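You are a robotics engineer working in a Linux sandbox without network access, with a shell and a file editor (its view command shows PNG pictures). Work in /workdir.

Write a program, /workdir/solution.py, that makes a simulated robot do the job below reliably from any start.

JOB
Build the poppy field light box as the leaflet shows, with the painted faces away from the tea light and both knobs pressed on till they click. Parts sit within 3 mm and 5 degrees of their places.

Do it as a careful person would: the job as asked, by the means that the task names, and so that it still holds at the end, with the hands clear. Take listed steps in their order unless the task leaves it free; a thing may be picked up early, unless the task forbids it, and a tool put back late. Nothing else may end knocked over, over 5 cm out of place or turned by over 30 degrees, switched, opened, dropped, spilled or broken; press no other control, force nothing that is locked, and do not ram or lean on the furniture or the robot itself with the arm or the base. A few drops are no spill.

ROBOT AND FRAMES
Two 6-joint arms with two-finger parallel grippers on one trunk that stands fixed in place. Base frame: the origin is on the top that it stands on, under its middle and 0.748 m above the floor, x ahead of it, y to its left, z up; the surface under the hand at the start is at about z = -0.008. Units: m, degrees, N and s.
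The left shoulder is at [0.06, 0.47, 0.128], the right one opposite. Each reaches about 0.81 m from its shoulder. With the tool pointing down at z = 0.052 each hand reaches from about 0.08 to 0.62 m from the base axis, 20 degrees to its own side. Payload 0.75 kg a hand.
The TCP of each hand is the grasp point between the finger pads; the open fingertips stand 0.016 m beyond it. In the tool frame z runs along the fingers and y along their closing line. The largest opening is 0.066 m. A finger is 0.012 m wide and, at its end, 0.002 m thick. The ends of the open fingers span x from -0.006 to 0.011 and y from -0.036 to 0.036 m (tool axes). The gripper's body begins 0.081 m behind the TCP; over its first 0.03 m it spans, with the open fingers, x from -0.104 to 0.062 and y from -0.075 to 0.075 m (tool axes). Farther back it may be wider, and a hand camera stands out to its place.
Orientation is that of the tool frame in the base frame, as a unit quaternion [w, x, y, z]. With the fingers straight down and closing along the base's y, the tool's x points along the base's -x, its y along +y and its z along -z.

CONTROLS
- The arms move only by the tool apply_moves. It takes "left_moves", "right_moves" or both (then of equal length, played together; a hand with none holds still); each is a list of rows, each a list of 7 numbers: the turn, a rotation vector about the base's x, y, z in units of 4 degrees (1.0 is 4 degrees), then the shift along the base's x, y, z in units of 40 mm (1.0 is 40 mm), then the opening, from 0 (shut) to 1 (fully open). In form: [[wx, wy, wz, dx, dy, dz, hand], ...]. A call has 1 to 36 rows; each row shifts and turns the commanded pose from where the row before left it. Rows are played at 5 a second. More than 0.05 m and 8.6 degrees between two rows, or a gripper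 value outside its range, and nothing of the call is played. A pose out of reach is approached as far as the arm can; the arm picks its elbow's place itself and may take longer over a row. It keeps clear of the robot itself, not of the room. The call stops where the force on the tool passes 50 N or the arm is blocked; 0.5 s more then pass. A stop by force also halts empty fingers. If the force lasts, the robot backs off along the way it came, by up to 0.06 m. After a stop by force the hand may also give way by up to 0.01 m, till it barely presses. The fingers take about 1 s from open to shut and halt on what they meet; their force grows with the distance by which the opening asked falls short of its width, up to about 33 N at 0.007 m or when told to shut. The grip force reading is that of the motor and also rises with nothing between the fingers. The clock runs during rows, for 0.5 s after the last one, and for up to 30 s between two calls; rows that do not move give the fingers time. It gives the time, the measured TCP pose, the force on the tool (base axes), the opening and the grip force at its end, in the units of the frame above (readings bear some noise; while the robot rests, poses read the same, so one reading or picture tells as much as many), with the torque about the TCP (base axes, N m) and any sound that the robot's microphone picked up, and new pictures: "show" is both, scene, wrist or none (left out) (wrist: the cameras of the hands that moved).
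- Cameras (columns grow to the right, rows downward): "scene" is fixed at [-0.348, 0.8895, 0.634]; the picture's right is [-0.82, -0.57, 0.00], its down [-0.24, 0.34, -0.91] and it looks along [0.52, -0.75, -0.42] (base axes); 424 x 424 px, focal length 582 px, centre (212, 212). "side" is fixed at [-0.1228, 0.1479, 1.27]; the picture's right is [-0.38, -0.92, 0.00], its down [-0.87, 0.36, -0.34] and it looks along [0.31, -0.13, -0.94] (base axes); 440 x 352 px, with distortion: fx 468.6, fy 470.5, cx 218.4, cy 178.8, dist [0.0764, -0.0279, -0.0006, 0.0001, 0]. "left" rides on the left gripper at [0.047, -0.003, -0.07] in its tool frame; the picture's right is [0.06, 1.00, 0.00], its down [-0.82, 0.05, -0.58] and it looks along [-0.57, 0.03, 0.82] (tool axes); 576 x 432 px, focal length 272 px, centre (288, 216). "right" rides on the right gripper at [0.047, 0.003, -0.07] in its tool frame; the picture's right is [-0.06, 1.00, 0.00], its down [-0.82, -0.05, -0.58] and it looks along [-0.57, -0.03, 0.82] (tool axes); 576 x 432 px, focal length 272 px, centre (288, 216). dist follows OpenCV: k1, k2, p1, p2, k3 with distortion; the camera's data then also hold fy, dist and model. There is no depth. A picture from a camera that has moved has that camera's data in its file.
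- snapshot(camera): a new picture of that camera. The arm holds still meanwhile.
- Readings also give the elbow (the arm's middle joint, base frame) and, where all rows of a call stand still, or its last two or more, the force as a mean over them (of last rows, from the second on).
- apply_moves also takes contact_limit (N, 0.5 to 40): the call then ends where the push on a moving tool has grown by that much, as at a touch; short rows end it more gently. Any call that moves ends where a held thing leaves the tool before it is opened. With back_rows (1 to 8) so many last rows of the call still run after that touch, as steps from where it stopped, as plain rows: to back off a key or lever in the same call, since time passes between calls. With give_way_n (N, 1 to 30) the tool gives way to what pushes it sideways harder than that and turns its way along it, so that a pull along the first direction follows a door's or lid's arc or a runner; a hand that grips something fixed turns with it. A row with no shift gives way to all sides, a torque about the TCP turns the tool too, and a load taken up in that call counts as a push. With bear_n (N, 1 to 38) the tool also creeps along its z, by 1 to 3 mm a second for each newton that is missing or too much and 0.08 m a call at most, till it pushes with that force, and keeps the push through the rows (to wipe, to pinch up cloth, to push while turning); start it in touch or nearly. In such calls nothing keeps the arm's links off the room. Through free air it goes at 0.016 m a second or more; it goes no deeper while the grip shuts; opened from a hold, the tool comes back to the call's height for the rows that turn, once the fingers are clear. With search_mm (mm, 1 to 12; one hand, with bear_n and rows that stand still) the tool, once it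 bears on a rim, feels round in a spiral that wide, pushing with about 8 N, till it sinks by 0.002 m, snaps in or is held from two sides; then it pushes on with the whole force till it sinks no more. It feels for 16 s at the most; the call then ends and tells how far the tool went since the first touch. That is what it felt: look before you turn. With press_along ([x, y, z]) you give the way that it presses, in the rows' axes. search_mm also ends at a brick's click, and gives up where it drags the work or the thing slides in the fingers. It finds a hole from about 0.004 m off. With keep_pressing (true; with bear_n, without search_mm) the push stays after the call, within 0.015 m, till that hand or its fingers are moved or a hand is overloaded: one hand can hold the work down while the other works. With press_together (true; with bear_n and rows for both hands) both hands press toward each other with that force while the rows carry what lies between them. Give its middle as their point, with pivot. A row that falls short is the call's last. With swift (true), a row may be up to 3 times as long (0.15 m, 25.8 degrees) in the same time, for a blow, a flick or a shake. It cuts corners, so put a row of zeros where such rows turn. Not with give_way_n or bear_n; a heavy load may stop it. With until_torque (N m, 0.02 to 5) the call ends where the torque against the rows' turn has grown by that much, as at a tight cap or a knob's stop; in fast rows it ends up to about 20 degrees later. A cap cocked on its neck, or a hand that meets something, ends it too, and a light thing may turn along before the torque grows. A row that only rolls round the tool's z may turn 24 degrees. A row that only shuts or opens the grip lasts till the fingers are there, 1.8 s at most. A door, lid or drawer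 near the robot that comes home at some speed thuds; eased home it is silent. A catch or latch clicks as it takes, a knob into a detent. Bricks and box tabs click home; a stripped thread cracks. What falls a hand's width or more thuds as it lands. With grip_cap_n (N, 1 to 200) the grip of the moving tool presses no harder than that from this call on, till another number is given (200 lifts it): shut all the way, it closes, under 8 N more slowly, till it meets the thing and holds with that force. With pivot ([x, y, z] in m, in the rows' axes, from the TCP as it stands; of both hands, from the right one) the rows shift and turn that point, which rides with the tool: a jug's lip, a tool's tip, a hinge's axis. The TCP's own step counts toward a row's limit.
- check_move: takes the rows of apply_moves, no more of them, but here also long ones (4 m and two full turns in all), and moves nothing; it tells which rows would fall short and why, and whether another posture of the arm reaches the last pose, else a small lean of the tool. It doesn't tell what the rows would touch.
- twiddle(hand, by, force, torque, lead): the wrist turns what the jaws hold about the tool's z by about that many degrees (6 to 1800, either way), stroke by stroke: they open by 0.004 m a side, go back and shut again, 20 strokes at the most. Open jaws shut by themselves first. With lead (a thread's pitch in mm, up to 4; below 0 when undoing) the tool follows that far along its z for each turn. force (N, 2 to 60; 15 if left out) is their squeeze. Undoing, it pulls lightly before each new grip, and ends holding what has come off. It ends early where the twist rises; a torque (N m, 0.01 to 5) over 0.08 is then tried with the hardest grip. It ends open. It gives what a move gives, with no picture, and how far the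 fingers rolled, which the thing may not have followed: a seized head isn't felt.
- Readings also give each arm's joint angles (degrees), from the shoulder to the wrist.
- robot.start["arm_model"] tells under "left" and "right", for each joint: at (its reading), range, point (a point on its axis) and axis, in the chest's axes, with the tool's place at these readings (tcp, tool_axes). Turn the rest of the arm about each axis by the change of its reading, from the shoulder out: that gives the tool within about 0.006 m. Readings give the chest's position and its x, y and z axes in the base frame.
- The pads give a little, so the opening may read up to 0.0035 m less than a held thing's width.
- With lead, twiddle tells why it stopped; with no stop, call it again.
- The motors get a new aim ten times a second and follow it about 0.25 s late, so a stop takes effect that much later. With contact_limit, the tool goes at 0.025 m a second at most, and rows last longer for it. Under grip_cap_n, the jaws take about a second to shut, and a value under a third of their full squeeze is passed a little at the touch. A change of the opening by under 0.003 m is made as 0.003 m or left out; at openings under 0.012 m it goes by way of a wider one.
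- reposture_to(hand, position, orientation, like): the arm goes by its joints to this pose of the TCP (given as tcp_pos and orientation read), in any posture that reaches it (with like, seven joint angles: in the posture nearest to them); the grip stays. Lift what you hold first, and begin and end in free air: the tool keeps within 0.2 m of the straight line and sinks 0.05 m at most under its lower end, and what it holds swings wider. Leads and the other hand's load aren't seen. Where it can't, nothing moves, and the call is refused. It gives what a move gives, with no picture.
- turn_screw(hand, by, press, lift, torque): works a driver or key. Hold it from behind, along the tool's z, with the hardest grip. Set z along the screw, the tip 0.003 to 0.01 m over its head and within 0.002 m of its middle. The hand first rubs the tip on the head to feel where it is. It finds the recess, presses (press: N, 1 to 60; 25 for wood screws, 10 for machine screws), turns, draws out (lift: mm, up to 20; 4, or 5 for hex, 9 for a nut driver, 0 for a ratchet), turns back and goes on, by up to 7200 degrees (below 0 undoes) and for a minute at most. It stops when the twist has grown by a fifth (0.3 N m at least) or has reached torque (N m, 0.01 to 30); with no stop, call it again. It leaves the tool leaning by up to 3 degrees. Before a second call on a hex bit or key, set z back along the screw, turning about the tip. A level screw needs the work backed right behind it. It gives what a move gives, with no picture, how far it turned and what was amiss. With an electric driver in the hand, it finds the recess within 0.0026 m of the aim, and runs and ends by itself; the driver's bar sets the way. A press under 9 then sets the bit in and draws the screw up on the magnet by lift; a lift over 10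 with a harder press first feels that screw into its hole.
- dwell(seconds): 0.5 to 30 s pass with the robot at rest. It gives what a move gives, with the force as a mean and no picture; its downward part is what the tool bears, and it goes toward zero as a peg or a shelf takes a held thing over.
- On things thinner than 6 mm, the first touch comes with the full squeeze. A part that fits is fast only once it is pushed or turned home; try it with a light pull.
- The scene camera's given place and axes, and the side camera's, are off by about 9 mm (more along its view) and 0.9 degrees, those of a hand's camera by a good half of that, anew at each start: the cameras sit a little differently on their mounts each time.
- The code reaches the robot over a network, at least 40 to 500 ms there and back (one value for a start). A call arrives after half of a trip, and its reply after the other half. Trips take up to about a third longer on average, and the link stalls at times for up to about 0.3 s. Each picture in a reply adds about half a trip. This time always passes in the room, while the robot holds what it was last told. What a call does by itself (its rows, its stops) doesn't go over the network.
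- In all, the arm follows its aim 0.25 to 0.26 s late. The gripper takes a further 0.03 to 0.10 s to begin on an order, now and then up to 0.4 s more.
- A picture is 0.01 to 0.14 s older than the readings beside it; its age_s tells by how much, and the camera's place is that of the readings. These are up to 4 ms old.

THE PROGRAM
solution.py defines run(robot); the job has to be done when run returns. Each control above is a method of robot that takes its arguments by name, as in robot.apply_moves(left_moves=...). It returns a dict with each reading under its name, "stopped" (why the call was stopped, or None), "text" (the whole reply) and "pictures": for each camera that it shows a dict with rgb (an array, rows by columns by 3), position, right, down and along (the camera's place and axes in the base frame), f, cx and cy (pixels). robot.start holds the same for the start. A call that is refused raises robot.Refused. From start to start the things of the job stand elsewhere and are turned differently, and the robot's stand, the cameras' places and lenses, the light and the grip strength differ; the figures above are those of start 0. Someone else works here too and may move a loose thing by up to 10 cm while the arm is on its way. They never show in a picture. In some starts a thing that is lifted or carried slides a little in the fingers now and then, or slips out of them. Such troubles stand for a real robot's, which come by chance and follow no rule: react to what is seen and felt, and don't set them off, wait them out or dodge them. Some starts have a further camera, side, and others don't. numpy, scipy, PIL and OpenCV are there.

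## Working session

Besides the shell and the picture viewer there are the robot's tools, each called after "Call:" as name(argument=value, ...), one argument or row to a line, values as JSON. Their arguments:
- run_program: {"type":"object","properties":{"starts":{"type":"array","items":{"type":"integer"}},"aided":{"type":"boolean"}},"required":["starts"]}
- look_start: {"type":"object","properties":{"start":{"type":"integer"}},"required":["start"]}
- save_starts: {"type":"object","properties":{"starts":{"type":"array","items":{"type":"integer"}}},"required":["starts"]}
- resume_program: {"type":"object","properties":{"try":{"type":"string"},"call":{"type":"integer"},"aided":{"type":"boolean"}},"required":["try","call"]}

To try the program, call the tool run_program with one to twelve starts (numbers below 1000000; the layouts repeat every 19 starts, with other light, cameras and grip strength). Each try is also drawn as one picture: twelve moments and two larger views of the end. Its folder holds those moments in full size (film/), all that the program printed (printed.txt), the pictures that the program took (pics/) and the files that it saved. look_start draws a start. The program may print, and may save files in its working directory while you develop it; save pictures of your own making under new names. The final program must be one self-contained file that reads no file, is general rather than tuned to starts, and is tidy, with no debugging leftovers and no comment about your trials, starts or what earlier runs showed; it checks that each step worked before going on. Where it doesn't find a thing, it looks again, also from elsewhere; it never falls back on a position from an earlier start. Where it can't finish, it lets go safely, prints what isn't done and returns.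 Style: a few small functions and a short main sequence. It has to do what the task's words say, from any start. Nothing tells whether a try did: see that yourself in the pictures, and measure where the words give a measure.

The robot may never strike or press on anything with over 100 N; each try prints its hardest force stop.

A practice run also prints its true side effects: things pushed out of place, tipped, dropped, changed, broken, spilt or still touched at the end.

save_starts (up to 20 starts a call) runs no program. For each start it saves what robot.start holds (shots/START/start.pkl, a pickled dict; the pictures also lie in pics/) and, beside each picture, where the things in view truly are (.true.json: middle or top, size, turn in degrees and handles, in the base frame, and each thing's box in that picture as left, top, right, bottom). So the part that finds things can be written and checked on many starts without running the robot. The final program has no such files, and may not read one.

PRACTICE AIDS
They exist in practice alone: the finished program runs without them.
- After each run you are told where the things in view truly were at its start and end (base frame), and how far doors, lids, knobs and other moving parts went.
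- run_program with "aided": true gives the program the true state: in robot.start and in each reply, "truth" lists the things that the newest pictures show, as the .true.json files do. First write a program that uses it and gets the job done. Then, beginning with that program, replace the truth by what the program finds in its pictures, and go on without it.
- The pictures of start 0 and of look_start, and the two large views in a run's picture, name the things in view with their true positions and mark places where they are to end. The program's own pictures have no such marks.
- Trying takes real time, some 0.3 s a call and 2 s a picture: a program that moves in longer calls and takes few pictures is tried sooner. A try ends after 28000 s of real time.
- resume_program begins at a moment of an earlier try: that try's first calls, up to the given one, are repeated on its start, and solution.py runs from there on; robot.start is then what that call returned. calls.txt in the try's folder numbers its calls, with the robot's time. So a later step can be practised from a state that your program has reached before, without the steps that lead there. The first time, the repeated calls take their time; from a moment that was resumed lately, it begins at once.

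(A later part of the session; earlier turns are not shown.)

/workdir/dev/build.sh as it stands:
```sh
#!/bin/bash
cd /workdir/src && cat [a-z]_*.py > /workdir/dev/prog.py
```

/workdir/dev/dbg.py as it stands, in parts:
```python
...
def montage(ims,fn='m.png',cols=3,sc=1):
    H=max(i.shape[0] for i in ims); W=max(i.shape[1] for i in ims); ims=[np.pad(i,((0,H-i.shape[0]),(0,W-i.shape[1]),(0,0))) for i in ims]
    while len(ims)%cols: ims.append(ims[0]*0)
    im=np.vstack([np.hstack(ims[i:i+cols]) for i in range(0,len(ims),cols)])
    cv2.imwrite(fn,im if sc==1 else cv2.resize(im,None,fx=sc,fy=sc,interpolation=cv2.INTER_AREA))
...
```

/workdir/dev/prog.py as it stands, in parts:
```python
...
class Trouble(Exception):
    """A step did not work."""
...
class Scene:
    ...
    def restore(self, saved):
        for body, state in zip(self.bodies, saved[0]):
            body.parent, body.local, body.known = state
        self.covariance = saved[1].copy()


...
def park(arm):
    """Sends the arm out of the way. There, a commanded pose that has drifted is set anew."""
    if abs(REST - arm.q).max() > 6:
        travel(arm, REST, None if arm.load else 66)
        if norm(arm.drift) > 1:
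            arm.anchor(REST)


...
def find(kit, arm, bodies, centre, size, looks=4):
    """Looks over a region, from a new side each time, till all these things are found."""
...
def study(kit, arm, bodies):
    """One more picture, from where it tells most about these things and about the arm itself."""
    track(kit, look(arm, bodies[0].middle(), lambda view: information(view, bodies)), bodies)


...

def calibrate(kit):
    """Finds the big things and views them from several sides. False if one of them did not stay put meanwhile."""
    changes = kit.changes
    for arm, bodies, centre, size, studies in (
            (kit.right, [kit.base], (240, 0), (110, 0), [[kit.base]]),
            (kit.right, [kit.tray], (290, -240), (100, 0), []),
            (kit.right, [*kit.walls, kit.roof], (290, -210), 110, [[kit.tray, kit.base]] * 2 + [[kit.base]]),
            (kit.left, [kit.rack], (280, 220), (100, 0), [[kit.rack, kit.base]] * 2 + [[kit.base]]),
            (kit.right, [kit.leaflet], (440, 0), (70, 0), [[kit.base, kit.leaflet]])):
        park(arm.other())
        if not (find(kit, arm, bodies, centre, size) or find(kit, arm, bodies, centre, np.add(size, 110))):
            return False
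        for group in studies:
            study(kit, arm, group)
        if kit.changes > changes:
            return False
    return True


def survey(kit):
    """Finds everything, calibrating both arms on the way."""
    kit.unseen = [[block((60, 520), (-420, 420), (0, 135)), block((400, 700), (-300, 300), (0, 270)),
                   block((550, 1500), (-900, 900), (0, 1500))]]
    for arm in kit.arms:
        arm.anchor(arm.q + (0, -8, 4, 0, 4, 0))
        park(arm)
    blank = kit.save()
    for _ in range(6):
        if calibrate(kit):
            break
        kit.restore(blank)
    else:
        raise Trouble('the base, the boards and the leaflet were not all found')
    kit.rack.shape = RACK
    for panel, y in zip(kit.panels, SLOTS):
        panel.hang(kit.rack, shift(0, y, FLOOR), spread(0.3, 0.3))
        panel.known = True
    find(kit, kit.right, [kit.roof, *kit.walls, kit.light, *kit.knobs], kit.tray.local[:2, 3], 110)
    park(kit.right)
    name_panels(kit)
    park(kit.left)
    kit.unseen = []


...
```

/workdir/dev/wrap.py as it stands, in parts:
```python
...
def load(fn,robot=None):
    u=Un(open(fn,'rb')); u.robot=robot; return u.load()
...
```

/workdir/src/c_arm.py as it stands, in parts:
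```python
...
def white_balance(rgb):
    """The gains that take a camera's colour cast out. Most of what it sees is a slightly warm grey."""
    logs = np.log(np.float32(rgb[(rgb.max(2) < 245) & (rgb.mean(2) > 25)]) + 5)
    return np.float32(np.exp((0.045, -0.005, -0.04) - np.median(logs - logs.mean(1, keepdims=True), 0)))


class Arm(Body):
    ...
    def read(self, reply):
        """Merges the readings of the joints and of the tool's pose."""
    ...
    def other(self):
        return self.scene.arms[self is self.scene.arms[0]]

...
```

Call:
run_program(
  starts=[305030,500081,500015,500085,500037,500074,500114,500024,500090,500064],
  aided=true,
)

```text
start 305030: the program ran to its end; ended at 1064 s after 428 calls; force stops 0; side effects: none; picture: runs/061_start305030/film.png
truly, at the start (base frame, m): grooved base middle [0.184, 0.004, 0.055], turned -167.0 degrees; green grass panel middle [0.294, 0.211, 0.048], turned -95.0 degrees; red poppy panel middle [0.186, 0.22, 0.048], turned -95.0 degrees; yellow wheat panel middle [0.33, 0.208, 0.048], turned -95.0 degrees; purple hill panel middle [0.258, 0.214, 0.048], turned -95.0 degrees; blue sky panel middle [0.222, 0.217, 0.048], turned -95.0 degrees; side wall middle [0.31, -0.164, 0.042], turned -95.0 degrees; side wall middle [0.306, -0.216, 0.042], turned -95.0 degrees; case roof middle [0.168, -0.235, 0.01], turned -95.0 degrees; electric tea light middle [0.338, -0.289, 0.016], turned 30.0 degrees; dark wooden knob middle [0.266, -0.289, 0.007], turned 160.0 degrees; dark wooden knob middle [0.26, -0.25, 0.007], turned 112.0 degrees; light box leaflet middle [0.499, -0.025, 0.124], turned -95.0 degrees; cut-out board middle [0.258, 0.214, 0.001], turned -95.0 degrees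; case parts board middle [0.236, -0.24, 0.0], turned -95.0 degrees; napkin middle [0.314, -0.459, 0.019], its own corners [[0.337, -0.381, -0.006], [0.407, -0.516, -0.001], [0.271, -0.558, -0.008], [0.187, -0.403, -0.007]], 31% lying open
truly, at the end (base frame, m): grooved base middle [0.184, 0.005, 0.055], turned -167.0 degrees; green grass panel middle [0.169, 0.068, 0.05], turned -167.0 degrees; red poppy panel middle [0.174, 0.049, 0.05], turned -167.0 degrees; yellow wheat panel middle [0.178, 0.029, 0.05], turned -167.0 degrees; purple hill panel middle [0.182, 0.01, 0.05], turned -167.0 degrees; blue sky panel middle [0.187, -0.01, 0.05], turned -167.0 degrees; side wall middle [0.255, 0.047, 0.056], turned 14.0 degrees; side wall middle [0.099, 0.011, 0.056], turned -167.0 degrees; case roof middle [0.178, 0.028, 0.113], turned 13.0 degrees; electric tea light middle [0.196, -0.047, 0.018], turned 124.0 degrees; dark wooden knob middle [0.1, 0.011, 0.12], turned -1.0 degrees; dark wooden knob middle [0.256, 0.047, 0.12], turned -88.0 degrees; yellow t-shirt middle [0.366, 0.426, 0.014], its own corners (two of the hem, then the upper outer ends) [[0.335, 0.381, -0.007], [0.31, 0.444, -0.007], [0.341, 0.476, -0.007], [0.427, 0.342, -0.007]], the middle of its top edge [0.361, 0.456, 0.022], 29% lying open; napkin middle [0.314, -0.459, 0.019], its own corners [[0.337, -0.381, -0.006], [0.407, -0.516, -0.001], [0.271, -0.558, -0.008], [0.187, -0.403, -0.007]], 31% lying open; cut-out board middle [0.258, 0.214, 0.001], turned -95.0 degrees; case parts board middle [0.236, -0.24, 0.0], turned -95.0 degrees
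RESULT te1.8 bl0.5 pu0.9 ye0.5 re0.2 gr0.5 si1.4 si1.5 ro1.4 kn0.5 kn0.6  clicks 2
calls 428 pics 113 sim 1064 real 1225 cpu 88

start 500081: the program ran to its end; ended at 1055 s after 414 calls; force stops 0; side effects: none; picture: runs/061_start500081/film.png
truly, at the start (base frame, m): grooved base middle [0.19, 0.002, 0.053], turned -97.0 degrees; green grass panel middle [0.317, 0.211, 0.046], turned -97.0 degrees; red poppy panel middle [0.21, 0.224, 0.046], turned -97.0 degrees; yellow wheat panel middle [0.353, 0.206, 0.046], turned -97.0 degrees; purple hill panel middle [0.281, 0.215, 0.046], turned -97.0 degrees; blue sky panel middle [0.246, 0.22, 0.046], turned -97.0 degrees; side wall middle [0.316, -0.166, 0.04], turned -97.0 degrees; side wall middle [0.31, -0.218, 0.04], turned -97.0 degrees; case roof middle [0.171, -0.232, 0.009], turned -97.0 degrees; electric tea light middle [0.326, -0.305, 0.015], turned -97.0 degrees; dark wooden knob middle [0.251, -0.263, 0.006], turned 105.0 degrees; dark wooden knob middle [0.263, -0.325, 0.009], turned -97.0 degrees; light box leaflet middle [0.513, -0.006, 0.123], turned -97.0 degrees; cut-out board middle [0.281, 0.215, -0.001], turned -97.0 degrees; case parts board middle [0.239, -0.24, -0.002], turned -97.0 degrees; napkin middle [0.309, -0.461, 0.018], its own corners [[0.335, -0.384, -0.008], [0.401, -0.522, -0.003], [0.263, -0.558, -0.01], [0.185, -0.4, -0.009]], 31% lying open
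truly, at the end (base frame, m): grooved base middle [0.19, 0.003, 0.053], turned -97.0 degrees; green grass panel middle [0.125, 0.01, 0.048], turned -97.0 degrees; side wall middle [0.175, 0.085, 0.054], turned 83.0 degrees; side wall middle [0.156, -0.074, 0.054], turned -98.0 degrees; case roof middle [0.166, 0.006, 0.111], turned -97.0 degrees; electric tea light middle [0.244, -0.003, 0.017], turned 27.0 degrees; dark wooden knob middle [0.156, -0.074, 0.119], turned -77.0 degrees; dark wooden knob middle [0.175, 0.085, 0.119], turned 86.0 degrees; yellow t-shirt middle [0.392, 0.422, 0.012], its own corners (two of the hem, then the upper outer ends) [[0.36, 0.378, -0.008], [0.337, 0.442, -0.008], [0.369, 0.473, -0.009], [0.45, 0.336, -0.009]], the middle of its top edge [0.388, 0.452, 0.02], 29% lying open; napkin middle [0.309, -0.461, 0.018], its own corners [[0.335, -0.384, -0.008], [0.401, -0.522, -0.003], [0.263, -0.558, -0.01], [0.185, -0.4, -0.009]], 31% lying open; cut-out board middle [0.281, 0.215, -0.001], turned -97.0 degrees; case parts board middle [0.239, -0.24, -0.002], turned -97.0 degrees; light box leaflet middle [0.513, -0.006, 0.123], turned -97.0 degrees
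RESULT te1.0 bl0.2 pu1.6 ye0.2 re1.5 gr1.0 si0.5 si0.9 ro0.8 kn1.1 kn1.3  clicks 2
calls 414 pics 115 sim 1054 real 1216 cpu 88

start 500015: the program ran to its end; ended at 1284 s after 523 calls; force stops 0; side effects: none; picture: runs/061_start500015/film.png
truly, at the start (base frame, m): grooved base middle [0.295, 0.038, 0.057], turned -98.0 degrees; green grass panel middle [0.349, 0.243, 0.051], turned -98.0 degrees; red poppy panel middle [0.242, 0.258, 0.051], turned -98.0 degrees; yellow wheat panel middle [0.385, 0.238, 0.051], turned -98.0 degrees; purple hill panel middle [0.314, 0.248, 0.051], turned -98.0 degrees; blue sky panel middle [0.278, 0.253, 0.051], turned -98.0 degrees; side wall middle [0.363, -0.152, 0.045], turned -95.0 degrees; side wall middle [0.358, -0.204, 0.045], turned -95.0 degrees; case roof middle [0.22, -0.221, 0.013], turned -95.0 degrees; electric tea light middle [0.376, -0.291, 0.019], turned -95.0 degrees; dark wooden knob middle [0.346, -0.239, 0.01], turned 85.0 degrees; dark wooden knob middle [0.314, -0.312, 0.013], turned -95.0 degrees; case parts board middle [0.288, -0.227, 0.003], turned -95.0 degrees; light box leaflet middle [0.552, -0.015, 0.127], turned -94.0 degrees; cut-out board middle [0.314, 0.248, 0.004], turned -98.0 degrees; napkin middle [0.364, -0.446, 0.022], its own corners [[0.388, -0.369, -0.003], [0.458, -0.504, 0.002], [0.321, -0.545, -0.005], [0.238, -0.39, -0.005]], 31% lying open
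truly, at the end (base frame, m): grooved base middle [0.295, 0.042, 0.057], turned -98.0 degrees; green grass panel middle [0.231, 0.051, 0.053], turned -98.0 degrees; red poppy panel middle [0.251, 0.049, 0.053], turned -98.0 degrees; yellow wheat panel middle [0.271, 0.046, 0.053], turned -98.0 degrees; purple hill panel middle [0.29, 0.042, 0.053], turned -98.0 degrees; blue sky panel middle [0.31, 0.04, 0.053], turned -99.0 degrees; side wall middle [0.283, 0.125, 0.059], turned 82.0 degrees; side wall middle [0.259, -0.034, 0.059], turned -99.0 degrees; case roof middle [0.27, 0.045, 0.116], turned -98.0 degrees; electric tea light middle [0.348, 0.035, 0.021], turned 147.0 degrees; dark wooden knob middle [0.259, -0.034, 0.123], turned -89.0 degrees; dark wooden knob middle [0.282, 0.125, 0.123], turned -177.0 degrees; napkin middle [0.364, -0.446, 0.022], its own corners [[0.388, -0.369, -0.003], [0.458, -0.504, 0.002], [0.321, -0.545, -0.005], [0.238, -0.39, -0.005]], 30% lying open; yellow t-shirt middle [0.422, 0.438, 0.017], its own corners (two of the hem, then the upper outer ends) [[0.39, 0.394, -0.004], [0.365, 0.457, -0.004], [0.397, 0.489, -0.005], [0.482, 0.354, -0.004]], the middle of its top edge [0.417, 0.468, 0.024], 29% lying open; cut-out board middle [0.313, 0.248, 0.004], turned -98.0 degrees; case parts board middle [0.286, -0.224, 0.003], turned -95.0 degrees
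RESULT te1.0 bl1.0 pu1.2 ye1.4 re1.4 gr1.1 si1.8 si0.8 ro1.1 kn1.2 kn1.0  clicks 2
calls 523 pics 127 sim 1283 real 1471 cpu 104

start 500085: the program ran to its end; ended at 1143 s after 482 calls; force stops 0; side effects: none; picture: runs/061_start500085/film.png
truly, at the start (base frame, m): grooved base middle [0.315, 0.007, 0.057], turned 88.0 degrees; green grass panel middle [0.317, 0.227, 0.05], turned -90.0 degrees; red poppy panel middle [0.209, 0.228, 0.05], turned -90.0 degrees; yellow wheat panel middle [0.353, 0.227, 0.05], turned -90.0 degrees; purple hill panel middle [0.281, 0.227, 0.05], turned -90.0 degrees; blue sky panel middle [0.245, 0.228, 0.05], turned -90.0 degrees; side wall middle [0.367, -0.143, 0.045], turned -90.0 degrees; side wall middle [0.367, -0.195, 0.045], turned -90.0 degrees; case roof middle [0.231, -0.224, 0.013], turned -90.0 degrees; electric tea light middle [0.393, -0.28, 0.019], turned -90.0 degrees; dark wooden knob middle [0.333, -0.253, 0.013], turned -90.0 degrees; dark wooden knob middle [0.333, -0.307, 0.013], turned -90.0 degrees; case parts board middle [0.299, -0.225, 0.002], turned -90.0 degrees; light box leaflet middle [0.547, -0.005, 0.127], turned -90.0 degrees; cut-out board middle [0.281, 0.227, 0.003], turned -90.0 degrees; napkin middle [0.395, -0.436, 0.022], its own corners [[0.411, -0.357, -0.003], [0.492, -0.486, 0.002], [0.359, -0.538, -0.005], [0.264, -0.39, -0.005]], 31% lying open
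truly, at the end (base frame, m): grooved base middle [0.314, 0.011, 0.057], turned 90.0 degrees; blue sky panel middle [0.299, 0.011, 0.052], turned 90.0 degrees; side wall middle [0.34, 0.091, 0.059], turned 89.0 degrees; side wall middle [0.339, -0.07, 0.059], turned -91.0 degrees; case roof middle [0.338, 0.011, 0.116], turned 90.0 degrees; electric tea light middle [0.26, 0.011, 0.021], turned -121.0 degrees; dark wooden knob middle [0.34, 0.091, 0.123], turned -179.0 degrees; dark wooden knob middle [0.339, -0.069, 0.123], turned -42.0 degrees; napkin middle [0.395, -0.436, 0.022], its own corners [[0.411, -0.357, -0.003], [0.492, -0.486, 0.002], [0.359, -0.538, -0.005], [0.264, -0.39, -0.005]], 31% lying open; yellow t-shirt middle [0.376, 0.45, 0.017], its own corners (two of the hem, then the upper outer ends) [[0.348, 0.403, -0.004], [0.318, 0.463, -0.004], [0.347, 0.498, -0.005], [0.443, 0.371, -0.005]], the middle of its top edge [0.368, 0.479, 0.024], 29% lying open; case parts board middle [0.299, -0.225, 0.002], turned -90.0 degrees; cut-out board middle [0.281, 0.227, 0.003], turned -90.0 degrees; light box leaflet middle [0.547, -0.005, 0.127], turned -90.0 degrees
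RESULT te0.6 bl0.0 pu1.0 ye0.0 re0.0 gr1.0 si1.2 si1.2 ro1.4 kn1.4 kn1.0  clicks 2
calls 482 pics 117 sim 1143 real 1319 cpu 89

start 500037: the program ran to its end; ended at 1141 s after 465 calls; force stops 0; side effects: none; picture: runs/061_start500037/film.png
truly, at the start (base frame, m): grooved base middle [0.278, 0.036, 0.061], turned -101.0 degrees; green grass panel middle [0.32, 0.262, 0.054], turned -90.0 degrees; red poppy panel middle [0.212, 0.261, 0.054], turned -90.0 degrees; yellow wheat panel middle [0.356, 0.262, 0.054], turned -90.0 degrees; purple hill panel middle [0.284, 0.262, 0.054], turned -90.0 degrees; blue sky panel middle [0.248, 0.261, 0.054], turned -90.0 degrees; side wall middle [0.371, -0.121, 0.048], turned -89.0 degrees; side wall middle [0.371, -0.173, 0.048], turned -89.0 degrees; case roof middle [0.236, -0.204, 0.016], turned -89.0 degrees; electric tea light middle [0.376, -0.293, 0.022], turned -166.0 degrees; dark wooden knob middle [0.327, -0.209, 0.013], turned 110.0 degrees; dark wooden knob middle [0.327, -0.303, 0.013], turned -4.0 degrees; case parts board middle [0.304, -0.203, 0.006], turned -89.0 degrees; cut-out board middle [0.284, 0.262, 0.007], turned -90.0 degrees; light box leaflet middle [0.546, 0.036, 0.131], turned -89.0 degrees; napkin middle [0.402, -0.414, 0.025], its own corners [[0.417, -0.334, 0.0], [0.501, -0.462, 0.005], [0.368, -0.516, -0.002], [0.271, -0.37, -0.001]], 31% lying open
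truly, at the end (base frame, m): grooved base middle [0.279, 0.038, 0.061], turned -100.0 degrees; green grass panel middle [0.215, 0.05, 0.056], turned -100.0 degrees; red poppy panel middle [0.234, 0.046, 0.056], turned -100.0 degrees; yellow wheat panel middle [0.254, 0.043, 0.056], turned -100.0 degrees; blue sky panel middle [0.293, 0.035, 0.056], turned -100.0 degrees; side wall middle [0.269, 0.121, 0.062], turned 80.0 degrees; side wall middle [0.239, -0.037, 0.062], turned 80.0 degrees; case roof middle [0.254, 0.042, 0.119], turned -100.0 degrees; electric tea light middle [0.332, 0.028, 0.024], turned -46.0 degrees; dark wooden knob middle [0.268, 0.121, 0.126], turned -110.0 degrees; dark wooden knob middle [0.24, -0.037, 0.126], turned -81.0 degrees; napkin middle [0.402, -0.414, 0.025], its own corners [[0.417, -0.334, 0.0], [0.501, -0.462, 0.005], [0.368, -0.516, -0.002], [0.271, -0.37, -0.001]], 30% lying open; cut-out board middle [0.284, 0.262, 0.007], turned -90.0 degrees; yellow t-shirt middle [0.371, 0.473, 0.02], its own corners (two of the hem, then the upper outer ends) [[0.344, 0.425, -0.001], [0.313, 0.485, 0.0], [0.341, 0.52, -0.001], [0.439, 0.395, -0.001]], the middle of its top edge [0.363, 0.502, 0.028], 29% lying open; case parts board middle [0.306, -0.203, 0.006], turned -89.0 degrees; light box leaflet middle [0.546, 0.036, 0.131], turned -89.0 degrees
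RESULT te1.8 bl0.9 pu0.9 ye0.8 re0.7 gr0.7 si0.8 si1.6 ro0.5 kn0.3 kn0.7  clicks 2
calls 465 pics 123 sim 1141 real 1319 cpu 101

start 500074: the program ran to its end; ended at 1264 s after 467 calls; force stops 0; side effects: none; picture: runs/061_start500074/film.png
truly, at the start (base frame, m): grooved base middle [0.272, 0.019, 0.058], turned -173.0 degrees; green grass panel middle [0.287, 0.223, 0.051], turned -92.0 degrees; red poppy panel middle [0.179, 0.226, 0.051], turned -92.0 degrees; yellow wheat panel middle [0.323, 0.222, 0.051], turned -92.0 degrees; purple hill panel middle [0.251, 0.224, 0.051], turned -92.0 degrees; blue sky panel middle [0.215, 0.225, 0.051], turned -92.0 degrees; side wall middle [0.328, -0.148, 0.045], turned -92.0 degrees; side wall middle [0.327, -0.2, 0.045], turned -92.0 degrees; case roof middle [0.19, -0.226, 0.013], turned -92.0 degrees; electric tea light middle [0.324, -0.27, 0.019], turned 46.0 degrees; dark wooden knob middle [0.329, -0.326, 0.01], turned 21.0 degrees; dark wooden knob middle [0.265, -0.317, 0.01], turned -149.0 degrees; light box leaflet middle [0.511, 0.022, 0.127], turned -91.0 degrees; case parts board middle [0.258, -0.228, 0.003], turned -92.0 degrees; cut-out board middle [0.251, 0.224, 0.004], turned -92.0 degrees; napkin middle [0.348, -0.442, 0.022], its own corners [[0.367, -0.363, -0.003], [0.445, -0.494, 0.002], [0.311, -0.543, -0.005], [0.219, -0.393, -0.005]], 31% lying open
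truly, at the end (base frame, m): grooved base middle [0.272, 0.019, 0.058], turned -173.0 degrees; green grass panel middle [0.263, 0.084, 0.053], turned -173.0 degrees; red poppy panel middle [0.266, 0.064, 0.053], turned -173.0 degrees; yellow wheat panel middle [0.269, 0.044, 0.053], turned -173.0 degrees; purple hill panel middle [0.272, 0.024, 0.053], turned -173.0 degrees; blue sky panel middle [0.273, 0.004, 0.053], turned -173.0 degrees; side wall middle [0.348, 0.055, 0.059], turned 7.0 degrees; side wall middle [0.19, 0.033, 0.059], turned -172.0 degrees; case roof middle [0.269, 0.044, 0.116], turned 7.0 degrees; electric tea light middle [0.28, -0.035, 0.021], turned -107.0 degrees; dark wooden knob middle [0.19, 0.034, 0.123], turned 34.0 degrees; dark wooden knob middle [0.348, 0.054, 0.123], turned -98.0 degrees; napkin middle [0.348, -0.442, 0.022], its own corners [[0.367, -0.363, -0.003], [0.445, -0.494, 0.002], [0.311, -0.543, -0.005], [0.219, -0.393, -0.005]], 30% lying open; yellow t-shirt middle [0.351, 0.445, 0.017], its own corners (two of the hem, then the upper outer ends) [[0.322, 0.398, -0.004], [0.294, 0.459, -0.004], [0.323, 0.493, -0.004], [0.417, 0.364, -0.004]], the middle of its top edge [0.344, 0.474, 0.025], 29% lying open; cut-out board middle [0.251, 0.224, 0.004], turned -92.0 degrees; case parts board middle [0.257, -0.231, 0.003], turned -92.0 degrees
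RESULT te2.2 bl0.8 pu0.6 ye0.2 re0.6 gr1.2 si1.5 si1.2 ro0.2 kn0.6 kn0.5  clicks 2
calls 467 pics 120 sim 1263 real 1440 cpu 96

start 500114: the program ran to its end; ended at 1197 s after 281 calls; force stops 0; side effects: none; picture: runs/061_start500114/film.png
truly, at the start (base frame, m): grooved base middle [0.249, -0.006, 0.059], turned -108.0 degrees; green grass panel middle [0.401, 0.203, 0.053], turned -92.0 degrees; red poppy panel middle [0.293, 0.206, 0.053], turned -92.0 degrees; yellow wheat panel middle [0.437, 0.201, 0.053], turned -92.0 degrees; purple hill panel middle [0.365, 0.204, 0.053], turned -92.0 degrees; blue sky panel middle [0.329, 0.205, 0.053], turned -92.0 degrees; side wall middle [0.414, -0.178, 0.047], turned -95.0 degrees; side wall middle [0.409, -0.23, 0.047], turned -95.0 degrees; case roof middle [0.271, -0.248, 0.015], turned -95.0 degrees; electric tea light middle [0.422, -0.275, 0.021], turned 158.0 degrees; dark wooden knob middle [0.37, -0.285, 0.015], turned -95.0 degrees; dark wooden knob middle [0.385, -0.356, 0.012], turned -22.0 degrees; cut-out board middle [0.365, 0.204, 0.006], turned -92.0 degrees; case parts board middle [0.339, -0.254, 0.005], turned -95.0 degrees; light box leaflet middle [0.602, -0.038, 0.129], turned -95.0 degrees; napkin middle [0.416, -0.473, 0.024], its own corners [[0.439, -0.395, -0.001], [0.509, -0.531, 0.004], [0.372, -0.572, -0.003], [0.289, -0.416, -0.003]], 31% lying open
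truly, at the end (base frame, m): grooved base middle [0.3, -0.007, 0.059], turned -108.0 degrees; green grass panel middle [0.401, 0.203, 0.053], turned -92.0 degrees; red poppy panel middle [0.293, 0.206, 0.053], turned -92.0 degrees; yellow wheat panel middle [0.437, 0.201, 0.053], turned -92.0 degrees; purple hill panel middle [0.365, 0.204, 0.053], turned -92.0 degrees; blue sky panel middle [0.329, 0.205, 0.053], turned -92.0 degrees; side wall middle [0.414, -0.178, 0.047], turned -95.0 degrees; side wall middle [0.409, -0.23, 0.047], turned -95.0 degrees; case roof middle [0.271, -0.248, 0.015], turned -95.0 degrees; electric tea light middle [0.422, -0.275, 0.021], turned 158.0 degrees; dark wooden knob middle [0.37, -0.285, 0.015], turned -95.0 degrees; dark wooden knob middle [0.385, -0.356, 0.012], turned -22.0 degrees; case parts board middle [0.339, -0.254, 0.005], turned -95.0 degrees; yellow t-shirt middle [0.474, 0.412, 0.019], its own corners (two of the hem, then the upper outer ends) [[0.442, 0.367, -0.002], [0.418, 0.43, -0.002], [0.449, 0.462, -0.003], [0.534, 0.327, -0.002]], the middle of its top edge [0.469, 0.442, 0.026], 29% lying open; napkin middle [0.416, -0.473, 0.024], its own corners [[0.439, -0.395, -0.001], [0.509, -0.531, 0.004], [0.372, -0.572, -0.003], [0.289, -0.416, -0.003]], 31% lying open; cut-out board middle [0.365, 0.204, 0.006], turned -92.0 degrees

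  File "/workdir/dev/prog.py", line 1155, in survey
    raise Trouble('the base, the boards and the leaflet were not all found')
prog.Trouble: the base, the boards and the leaflet were not all found

RESULT te261.1 pa? pa? pa? pa? pa? si279.1 si192.7 ro268.9 kn384.1 kn264.3  clicks 0
calls 281 pics 103 sim 1196 real 1060 cpu 158

start 500024: the program ran to its end; ended at 1133 s after 495 calls; force stops 0; side effects: none; picture: runs/061_start500024/film.png
truly, at the start (base frame, m): grooved base middle [0.19, 0.002, 0.053], turned -97.0 degrees; green grass panel middle [0.317, 0.211, 0.046], turned -97.0 degrees; red poppy panel middle [0.21, 0.224, 0.046], turned -97.0 degrees; yellow wheat panel middle [0.353, 0.206, 0.046], turned -97.0 degrees; purple hill panel middle [0.281, 0.215, 0.046], turned -97.0 degrees; blue sky panel middle [0.246, 0.22, 0.046], turned -97.0 degrees; side wall middle [0.316, -0.166, 0.04], turned -97.0 degrees; side wall middle [0.31, -0.218, 0.04], turned -97.0 degrees; case roof middle [0.171, -0.232, 0.009], turned -97.0 degrees; electric tea light middle [0.326, -0.305, 0.015], turned -97.0 degrees; dark wooden knob middle [0.251, -0.263, 0.006], turned 105.0 degrees; dark wooden knob middle [0.263, -0.325, 0.009], turned -97.0 degrees; light box leaflet middle [0.513, -0.006, 0.123], turned -97.0 degrees; cut-out board middle [0.281, 0.215, -0.001], turned -97.0 degrees; case parts board middle [0.239, -0.24, -0.002], turned -97.0 degrees; napkin middle [0.309, -0.461, 0.018], its own corners [[0.335, -0.384, -0.008], [0.401, -0.522, -0.003], [0.263, -0.558, -0.01], [0.185, -0.4, -0.009]], 31% lying open
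truly, at the end (base frame, m): grooved base middle [0.188, -0.017, 0.053], turned -94.0 degrees; green grass panel middle [0.123, -0.012, 0.048], turned -94.0 degrees; red poppy panel middle [0.143, -0.013, 0.048], turned -94.0 degrees; yellow wheat panel middle [0.162, -0.014, 0.048], turned -94.0 degrees; blue sky panel middle [0.203, -0.018, 0.048], turned -94.0 degrees; side wall middle [0.169, 0.065, 0.054], turned 86.0 degrees; side wall middle [0.157, -0.095, 0.054], turned -94.0 degrees; case roof middle [0.163, -0.016, 0.111], turned -94.0 degrees; electric tea light middle [0.242, -0.021, 0.017], turned -151.0 degrees; dark wooden knob middle [0.157, -0.095, 0.119], turned -57.0 degrees; dark wooden knob middle [0.168, 0.065, 0.119], turned 169.0 degrees; yellow t-shirt middle [0.392, 0.422, 0.012], its own corners (two of the hem, then the upper outer ends) [[0.36, 0.378, -0.008], [0.337, 0.442, -0.008], [0.369, 0.473, -0.009], [0.45, 0.336, -0.009]], the middle of its top edge [0.388, 0.452, 0.02], 29% lying open; napkin middle [0.309, -0.461, 0.018], its own corners [[0.335, -0.384, -0.008], [0.401, -0.522, -0.003], [0.263, -0.558, -0.01], [0.185, -0.4, -0.009]], 31% lying open; cut-out board middle [0.281, 0.215, -0.001], turned -97.0 degrees; case parts board middle [0.239, -0.24, -0.002], turned -97.0 degrees; light box leaflet middle [0.513, -0.006, 0.123], turned -97.0 degrees
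RESULT te0.7 bl0.1 pu0.7 ye1.6 re0.9 gr0.5 si0.6 si0.5 ro0.7 kn1.3 kn1.1  clicks 2
calls 495 pics 127 sim 1133 real 1384 cpu 99

start 500090: the program ran to its end; ended at 1211 s after 482 calls; force stops 0; side effects: none; picture: runs/061_start500090/film.png
truly, at the start (base frame, m): grooved base middle [0.217, 0.009, 0.06], turned -90.0 degrees; green grass panel middle [0.256, 0.24, 0.053], turned -90.0 degrees; red poppy panel middle [0.148, 0.24, 0.053], turned -90.0 degrees; yellow wheat panel middle [0.292, 0.241, 0.053], turned -90.0 degrees; purple hill panel middle [0.22, 0.24, 0.053], turned -90.0 degrees; blue sky panel middle [0.184, 0.24, 0.053], turned -90.0 degrees; side wall middle [0.321, -0.144, 0.047], turned -87.0 degrees; side wall middle [0.324, -0.196, 0.047], turned -87.0 degrees; case roof middle [0.19, -0.233, 0.016], turned -87.0 degrees; electric tea light middle [0.364, -0.246, 0.022], turned -72.0 degrees; dark wooden knob middle [0.293, -0.256, 0.016], turned -87.0 degrees; dark wooden knob middle [0.308, -0.325, 0.013], turned 32.0 degrees; light box leaflet middle [0.49, 0.059, 0.13], turned -87.0 degrees; case parts board middle [0.258, -0.23, 0.005], turned -87.0 degrees; cut-out board middle [0.22, 0.24, 0.006], turned -90.0 degrees; napkin middle [0.364, -0.436, 0.025], its own corners [[0.376, -0.356, -0.001], [0.464, -0.481, 0.004], [0.334, -0.54, -0.003], [0.231, -0.397, -0.002]], 31% lying open
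truly, at the end (base frame, m): grooved base middle [0.217, 0.01, 0.06], turned -90.0 degrees; green grass panel middle [0.152, 0.009, 0.055], turned -90.0 degrees; red poppy panel middle [0.172, 0.011, 0.055], turned -90.0 degrees; yellow wheat panel middle [0.192, 0.011, 0.055], turned -90.0 degrees; purple hill panel middle [0.212, 0.01, 0.055], turned -90.0 degrees; blue sky panel middle [0.232, 0.009, 0.055], turned -90.0 degrees; side wall middle [0.191, 0.09, 0.061], turned 90.0 degrees; side wall middle [0.193, -0.071, 0.061], turned -90.0 degrees; case roof middle [0.192, 0.01, 0.118], turned -90.0 degrees; electric tea light middle [0.272, 0.01, 0.024], turned -162.0 degrees; dark wooden knob middle [0.192, 0.09, 0.126], turned -140.0 degrees; dark wooden knob middle [0.192, -0.07, 0.126], turned -71.0 degrees; napkin middle [0.364, -0.436, 0.025], its own corners [[0.376, -0.356, -0.001], [0.464, -0.481, 0.005], [0.334, -0.54, -0.003], [0.231, -0.397, -0.002]], 30% lying open; yellow t-shirt middle [0.298, 0.448, 0.019], its own corners (two of the hem, then the upper outer ends) [[0.273, 0.399, -0.001], [0.24, 0.458, -0.001], [0.267, 0.495, -0.002], [0.37, 0.373, -0.002]], the middle of its top edge [0.289, 0.477, 0.027], 29% lying open; case parts board middle [0.258, -0.23, 0.005], turned -87.0 degrees; cut-out board middle [0.221, 0.24, 0.006], turned -90.0 degrees
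RESULT te1.2 bl1.0 pu0.0 ye1.0 re1.0 gr1.0 si1.0 si1.4 ro0.0 kn1.0 kn1.0  clicks 2
calls 482 pics 121 sim 1211 real 1413 cpu 110

start 500064: the program ran to its end; ended at 1103 s after 461 calls; force stops 0; side effects: none; picture: runs/061_start500064/film.png
truly, at the start (base frame, m): grooved base middle [0.181, -0.006, 0.061], turned 169.0 degrees; green grass panel middle [0.282, 0.203, 0.054], turned -89.0 degrees; red poppy panel middle [0.174, 0.201, 0.054], turned -89.0 degrees; yellow wheat panel middle [0.318, 0.204, 0.054], turned -89.0 degrees; purple hill panel middle [0.246, 0.203, 0.054], turned -89.0 degrees; blue sky panel middle [0.21, 0.202, 0.054], turned -89.0 degrees; side wall middle [0.342, -0.165, 0.048], turned -89.0 degrees; side wall middle [0.343, -0.217, 0.048], turned -89.0 degrees; case roof middle [0.208, -0.25, 0.016], turned -89.0 degrees; electric tea light middle [0.371, -0.302, 0.022], turned -89.0 degrees; dark wooden knob middle [0.311, -0.276, 0.016], turned -89.0 degrees; dark wooden knob middle [0.312, -0.33, 0.016], turned -89.0 degrees; light box leaflet middle [0.52, -0.053, 0.131], turned -89.0 degrees; cut-out board middle [0.246, 0.203, 0.007], turned -89.0 degrees; case parts board middle [0.276, -0.249, 0.006], turned -89.0 degrees; napkin middle [0.377, -0.458, 0.025], its own corners [[0.391, -0.379, 0.0], [0.476, -0.505, 0.005], [0.344, -0.561, -0.002], [0.245, -0.416, -0.001]], 31% lying open
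truly, at the end (base frame, m): grooved base middle [0.18, -0.005, 0.061], turned 169.0 degrees; green grass panel middle [0.191, 0.059, 0.056], turned 169.0 degrees; red poppy panel middle [0.187, 0.039, 0.056], turned 169.0 degrees; yellow wheat panel middle [0.184, 0.02, 0.056], turned 169.0 degrees; purple hill panel middle [0.18, 0.0, 0.056], turned 169.0 degrees; blue sky panel middle [0.177, -0.02, 0.056], turned 169.0 degrees; side wall middle [0.106, 0.034, 0.062], turned 169.0 degrees; side wall middle [0.263, 0.005, 0.062], turned 170.0 degrees; case roof middle [0.184, 0.019, 0.119], turned -10.0 degrees; electric tea light middle [0.169, -0.057, 0.024], turned 39.0 degrees; dark wooden knob middle [0.106, 0.034, 0.126], turned 83.0 degrees; dark wooden knob middle [0.263, 0.005, 0.126], turned 141.0 degrees; yellow t-shirt middle [0.336, 0.428, 0.02], its own corners (two of the hem, then the upper outer ends) [[0.309, 0.38, -0.001], [0.278, 0.439, 0.0], [0.306, 0.475, -0.001], [0.405, 0.35, -0.001]], the middle of its top edge [0.328, 0.457, 0.028], 29% lying open; napkin middle [0.377, -0.458, 0.025], its own corners [[0.391, -0.379, 0.0], [0.476, -0.505, 0.005], [0.344, -0.561, -0.002], [0.245, -0.416, -0.001]], 31% lying open; case parts board middle [0.276, -0.249, 0.006], turned -89.0 degrees; cut-out board middle [0.246, 0.203, 0.007], turned -89.0 degrees
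RESULT te2.1 bl0.3 pu1.0 ye0.9 re1.6 gr1.4 si0.9 si0.8 ro0.9 kn0.8 kn0.8  clicks 2
calls 461 pics 114 sim 1102 real 1299 cpu 82
```

```bash
cd /workdir; cp -r src src_v12a; grep " ev" runs/061_start500114/dev.txt | awk '{k=($4 ~ /^G/)? $5" G "$6 : $4" "$5; c[k]++} END{for(k in c) print c[k],k}' | sort -k2; grep "leaflet" runs/061_start500114/dev.txt | cut -c1-130 | head -18; python3 -c "
from PIL import Image
import glob,re
cs=[int(m) for m in re.findall(r'c(\d+) r G.*leaflet',open('runs/061_start500114/dev.txt').read())]
import sys; sys.path.insert(0,'dev')
from wrap import *
ev=re.findall(r'ev(\d+) c\d+ r G.*leaflet',open('runs/061_start500114/dev.txt').read())
ims=[np.uint8(load(f'runs/061_start500114/ev{e}.pkl')[1][0].rgb)[::-1,::-1,::-1] for e in ['001']+ev[:5]]
dbg.montage(ims,'dev/m.png',3,0.8)"
```

```text
1 BAD G base
40 BAD G leaflet
3 BAD G side
3 BAD base
2 BAD roof
1 BAD side
7 ok G base
5 ok G panel
5 ok G parts
5 ok G roof
10 ok G side
89 ok base
48 ok panel
46 ok parts
23 ok roof
61 ok side
  ev037 c44 r G2 BAD leaflet [ 0. -0. -0.] yaw -0.0 tilt 0.0 match 0.51 on None n [21] S0 0.3s
  ev041 c46 r G2 BAD leaflet [ 0. -0. -0.] yaw -0.0 tilt 0.0 match 0.27 on None n [0] S0 0.2s
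  ev048 c49 r G2 BAD leaflet [ 0. -0. -0.] yaw -0.0 tilt 0.0 match 0.30 on None n [18] S0 0.2s
  ev052 c52 r G2 BAD leaflet [ 0. -0. -0.] yaw -0.0 tilt 0.0 match 0.55 on None n [23] S0 0.2s
  ev057 c54 r G6 BAD leaflet [ 0. -0. -0.] yaw -0.0 tilt 0.0 match 0.42 on None n [23] S0 0.5s
  ev060 c56 r G6 BAD leaflet [ 0. -0. -0.] yaw -0.0 tilt 0.0 match 0.40 on None n [23] S0 0.6s
  ev065 c59 r G6 BAD leaflet [ 0. -0. -0.] yaw -0.0 tilt 0.0 match 0.37 on None n [0] S0 0.5s
  ev072 c63 r G6 BAD leaflet [ 0. -0. -0.] yaw -0.0 tilt 0.0 match 0.51 on None n [14] S0 0.5s
  ev104 c96 r G2 BAD leaflet [-0.  0.  0.] yaw -0.0 tilt 0.0 match 0.34 on None n [16] S0 0.3s
  ev109 c99 r G2 BAD leaflet [-0.  0.  0.] yaw -0.0 tilt 0.0 match 0.32 on None n [0] S0 0.3s
  ev116 c102 r G2 BAD leaflet [-0.  0.  0.] yaw -0.0 tilt 0.0 match 0.42 on None n [22] S0 0.2s
  ev119 c105 r G2 BAD leaflet [-0.  0.  0.] yaw -0.0 tilt 0.0 match 0.54 on None n [23] S0 0.2s
  ev126 c108 r G6 BAD leaflet [-0.  0.  0.] yaw -0.0 tilt 0.0 match 0.33 on None n [17] S0 0.6s
  ev131 c111 r G6 BAD leaflet [-0.  0.  0.] yaw -0.0 tilt 0.0 match 0.40 on None n [26] S0 0.5s
  ev135 c113 r G6 BAD leaflet [-0.  0.  0.] yaw -0.0 tilt 0.0 match 0.38 on None n [0] S0 0.5s
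  ev142 c117 r G6 BAD leaflet [-0.  0.  0.] yaw -0.0 tilt 0.0 match 0.40 on None n [17] S0 0.6s
  ev177 c151 r G2 BAD leaflet [-0.  0.  0.] yaw -0.0 tilt 0.0 match 0.51 on None n [22] S0 0.3s
  ev183 c154 r G2 BAD leaflet [-0.  0.  0.] yaw -0.0 tilt 0.0 match 0.49 on None n [0] S0 0.3s
```

View /workdir/dev/m.png

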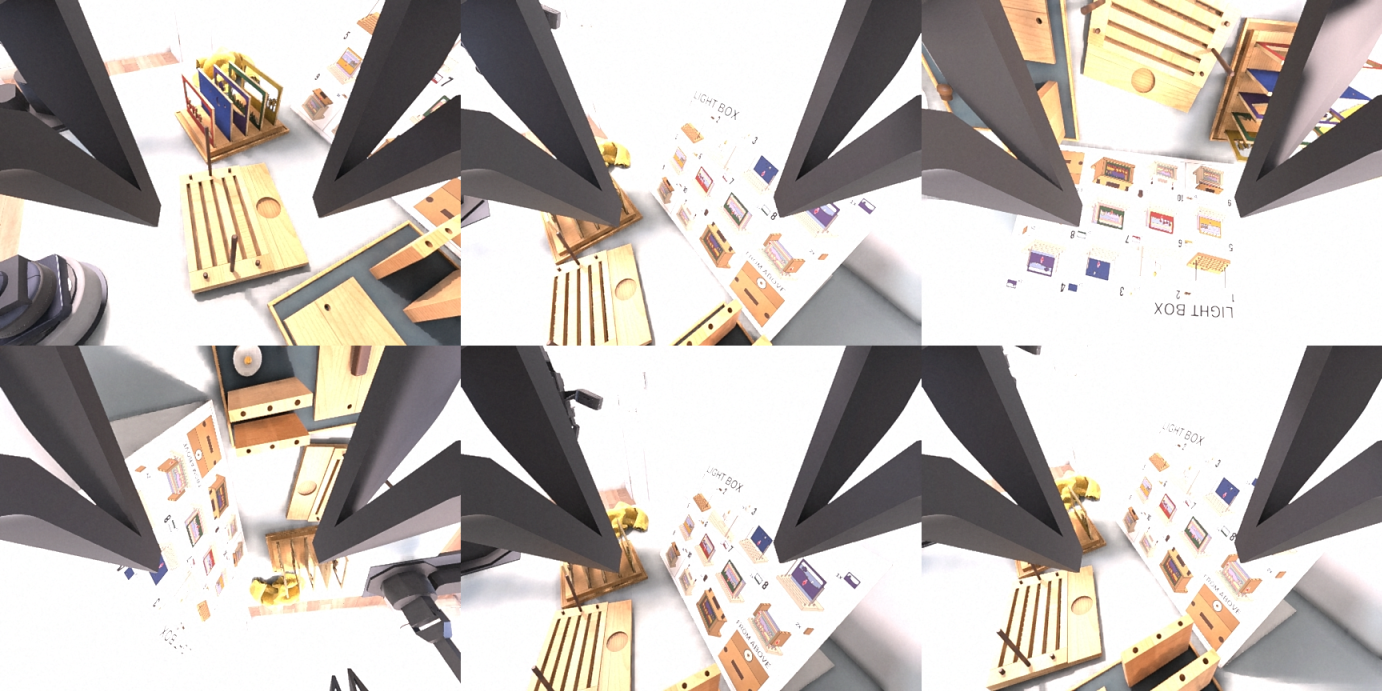

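```bash
cd /workdir; sed -n 1,45p src/h_handle.py; sed -n 122,141p src/e_motion.py; python3 -c "
import glob,numpy as np
from PIL import Image
m={f.split('/')[1]+f.split('_')[-1][0]:np.array(Image.open(f).convert('RGB')).mean() for f in glob.glob('shots/*/pics/000_[lr]*.png')+glob.glob('runs/05[23]*/pics/000_[lr]*.png')}
print(np.percentile(list(m.values()),[0,5,50,90,95,99,100]).round()); print([(k,round(m[k])) for k in sorted(m,key=m.get)[-8:]])"
```

```text
# ---------------------------------------------------------------- handling

def search(kit, body):
    """Finds a thing that is not where it was last seen: near that place, or else anywhere on the table."""
    last = (body if body.parent else kit.tray).middle()[:2]
    for centre, size in (last, 110), (last, 220), ((280, -220), 220), ((260, 0), 220), ((280, 220), 220):
        arm = kit.left if centre[1] > 60 else kit.right
        arm = arm.other() if arm.load else arm
        park(arm.other())
        if find(kit, arm, [body], centre, size, 3):
            return
    raise Trouble(f'the {body.name} was not found')


def confirm(kit, panel):
    """Views a panel that is out of place from several sides, since a neighbour's edges can pass for its own."""
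    if any(norm((parent.pose() @ local - panel.pose()) @ (0, 0, 50, 1)) < 6 for parent, local in panel.places.values()):
        return
    park(kit.right)
    for _ in range(3):
        view = look(kit.left, panel.middle(), lambda view: information(view, [panel]), elevations=(25, 55))
        panel.loosen(spread(0.5, 0.5))
        if not locate(panel, [view], need=0.72):
            panel.known = False
            raise Trouble(f'the {panel.name} was not found')


def refit(kit, body, views, spreads):
    """Fits a body that may have moved a little or more; a wider spread is taken only if it matches better."""
    saved, fits = kit.save(), {}
    for doubt, covariance in zip((0, 0.05, 0.2), spreads):
        if max(fits, default=0) + doubt < 0.95:
            body.loosen(covariance)
            if locate(body, views):
                fits[body.match - doubt] = kit.save()
            kit.restore(saved)
    kit.restore(fits[max(fits)] if fits else saved)
    return bool(fits)


def check(kit, body, views):
    """Updates the pose of the base or of a board. If it has been moved, the step is given up."""
    shown = sum(len(view.edges_of(body)) for view in views) >= 40
        arm.follow(goal + np.outer([1, 1, 0.5, 0], back))


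def rise(arm, height):
    """Raises the tool straight up by that much, or as far as its joints allow."""
    tools = np.array([shift(z=z) for z in np.linspace(0, max(height, 0), 21)]) @ arm.tool.pose()
    postures = arm.solve(tools)
    fine = ((postures > np.minimum(LOWEST, arm.q - 2)) & (postures < np.maximum(HIGHEST, arm.q + 2))).all(1)
    top = tools[np.cumprod(fine[1:]).sum()]
    if top[2, 3] > tools[0, 2, 3] + 5:
        glide(arm, top)


def park(arm):
    """Sends the arm out of the way. There, a commanded pose that has drifted is set anew."""
    if abs(REST - arm.q).max() > 6:
        travel(arm, REST, None if arm.load else 66)
        if norm(arm.drift) > 1:
            arm.anchor(REST)

[ 82.  92. 107. 121. 125. 135. 171.]
[('500100r', 133), ('053_start305030r', 133), ('305030r', 133), ('500080r', 134), ('053_start691641l', 137), ('052_start953132r', 147), ('053_start691641r', 151), ('500114r', 171)]
```

```bash
cd /workdir; python3 - <<'E'
def sub(f,a,b):
    s=open(f).read(); assert s.count(a)==1,(f,a,s.count(a)); open(f,'w').write(s.replace(a,b))
sub('src/c_arm.py','''    """The gains that take a camera's colour cast out. Most of what it sees is a slightly warm grey."""
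    logs = np.log(np.float32(rgb[(rgb.max(2) < 245) & (rgb.mean(2) > 25)]) + 5)
    return np.float32(np.exp((0.045, -0.005, -0.04) - np.median(logs - logs.mean(1, keepdims=True), 0)))
''','''    """The gains that undo a camera's colour cast and overexposure. Most of what it sees is a slightly warm grey."""
    logs = np.log(np.float32(rgb[(rgb.max(2) < 245) & (rgb.mean(2) > 25)]) + 5)
    cast = np.median(logs - logs.mean(1, keepdims=True), 0)
    return np.float32(np.exp((0.045, -0.005, -0.04) - cast) * min(1, 125 / rgb.mean()))
''')
sub('src/f_survey.py','''    for arm, bodies, centre, size, studies in (
''','''    for nearest, bodies, centre, size, studies in (
''')
sub('src/f_survey.py','''        park(arm.other())
        if not (find(kit, arm, bodies, centre, size) or find(kit, arm, bodies, centre, np.add(size, 110))):
            return False
        for group in studies:
            study(kit, arm, group)
        if kit.changes > changes:
            return False
    return True
''','''        for arm, wider in (nearest, 0), (nearest, 110), (nearest.other(), 110):
            park(arm.other())
            if find(kit, arm, bodies, centre, np.add(size, wider)):
                break
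        else:
            raise Trouble(f'the {next(body.name for body in bodies if not body.known)} was not found')
        for group in studies:
            study(kit, arm, group)
        if kit.changes > changes:
            raise Trouble('the things did not stay put')
''')
sub('src/f_survey.py','''"""Finds the big things and views them from several sides. False if one of them did not stay put meanwhile."""''','''"""Finds the big things, with the other hand's camera if need be, and views them from several sides."""''')
sub('src/f_survey.py','''        if calibrate(kit):
            break
        kit.restore(blank)
    else:
        raise Trouble('the base, the boards and the leaflet were not all found')
''','''        try:
            calibrate(kit)
            break
        except Trouble as trouble:
            why = trouble
            kit.restore(blank)
    else:
        raise Trouble(f'no part is fitted ({why})')
''')
E
bash dev/build.sh; python3 -m pyflakes dev/prog.py; awk 'length>120' dev/prog.py; python3 -c "import sys; sys.path.insert(0,'dev'); import prog"
```

```text
python3.13: No module named pyflakes
```

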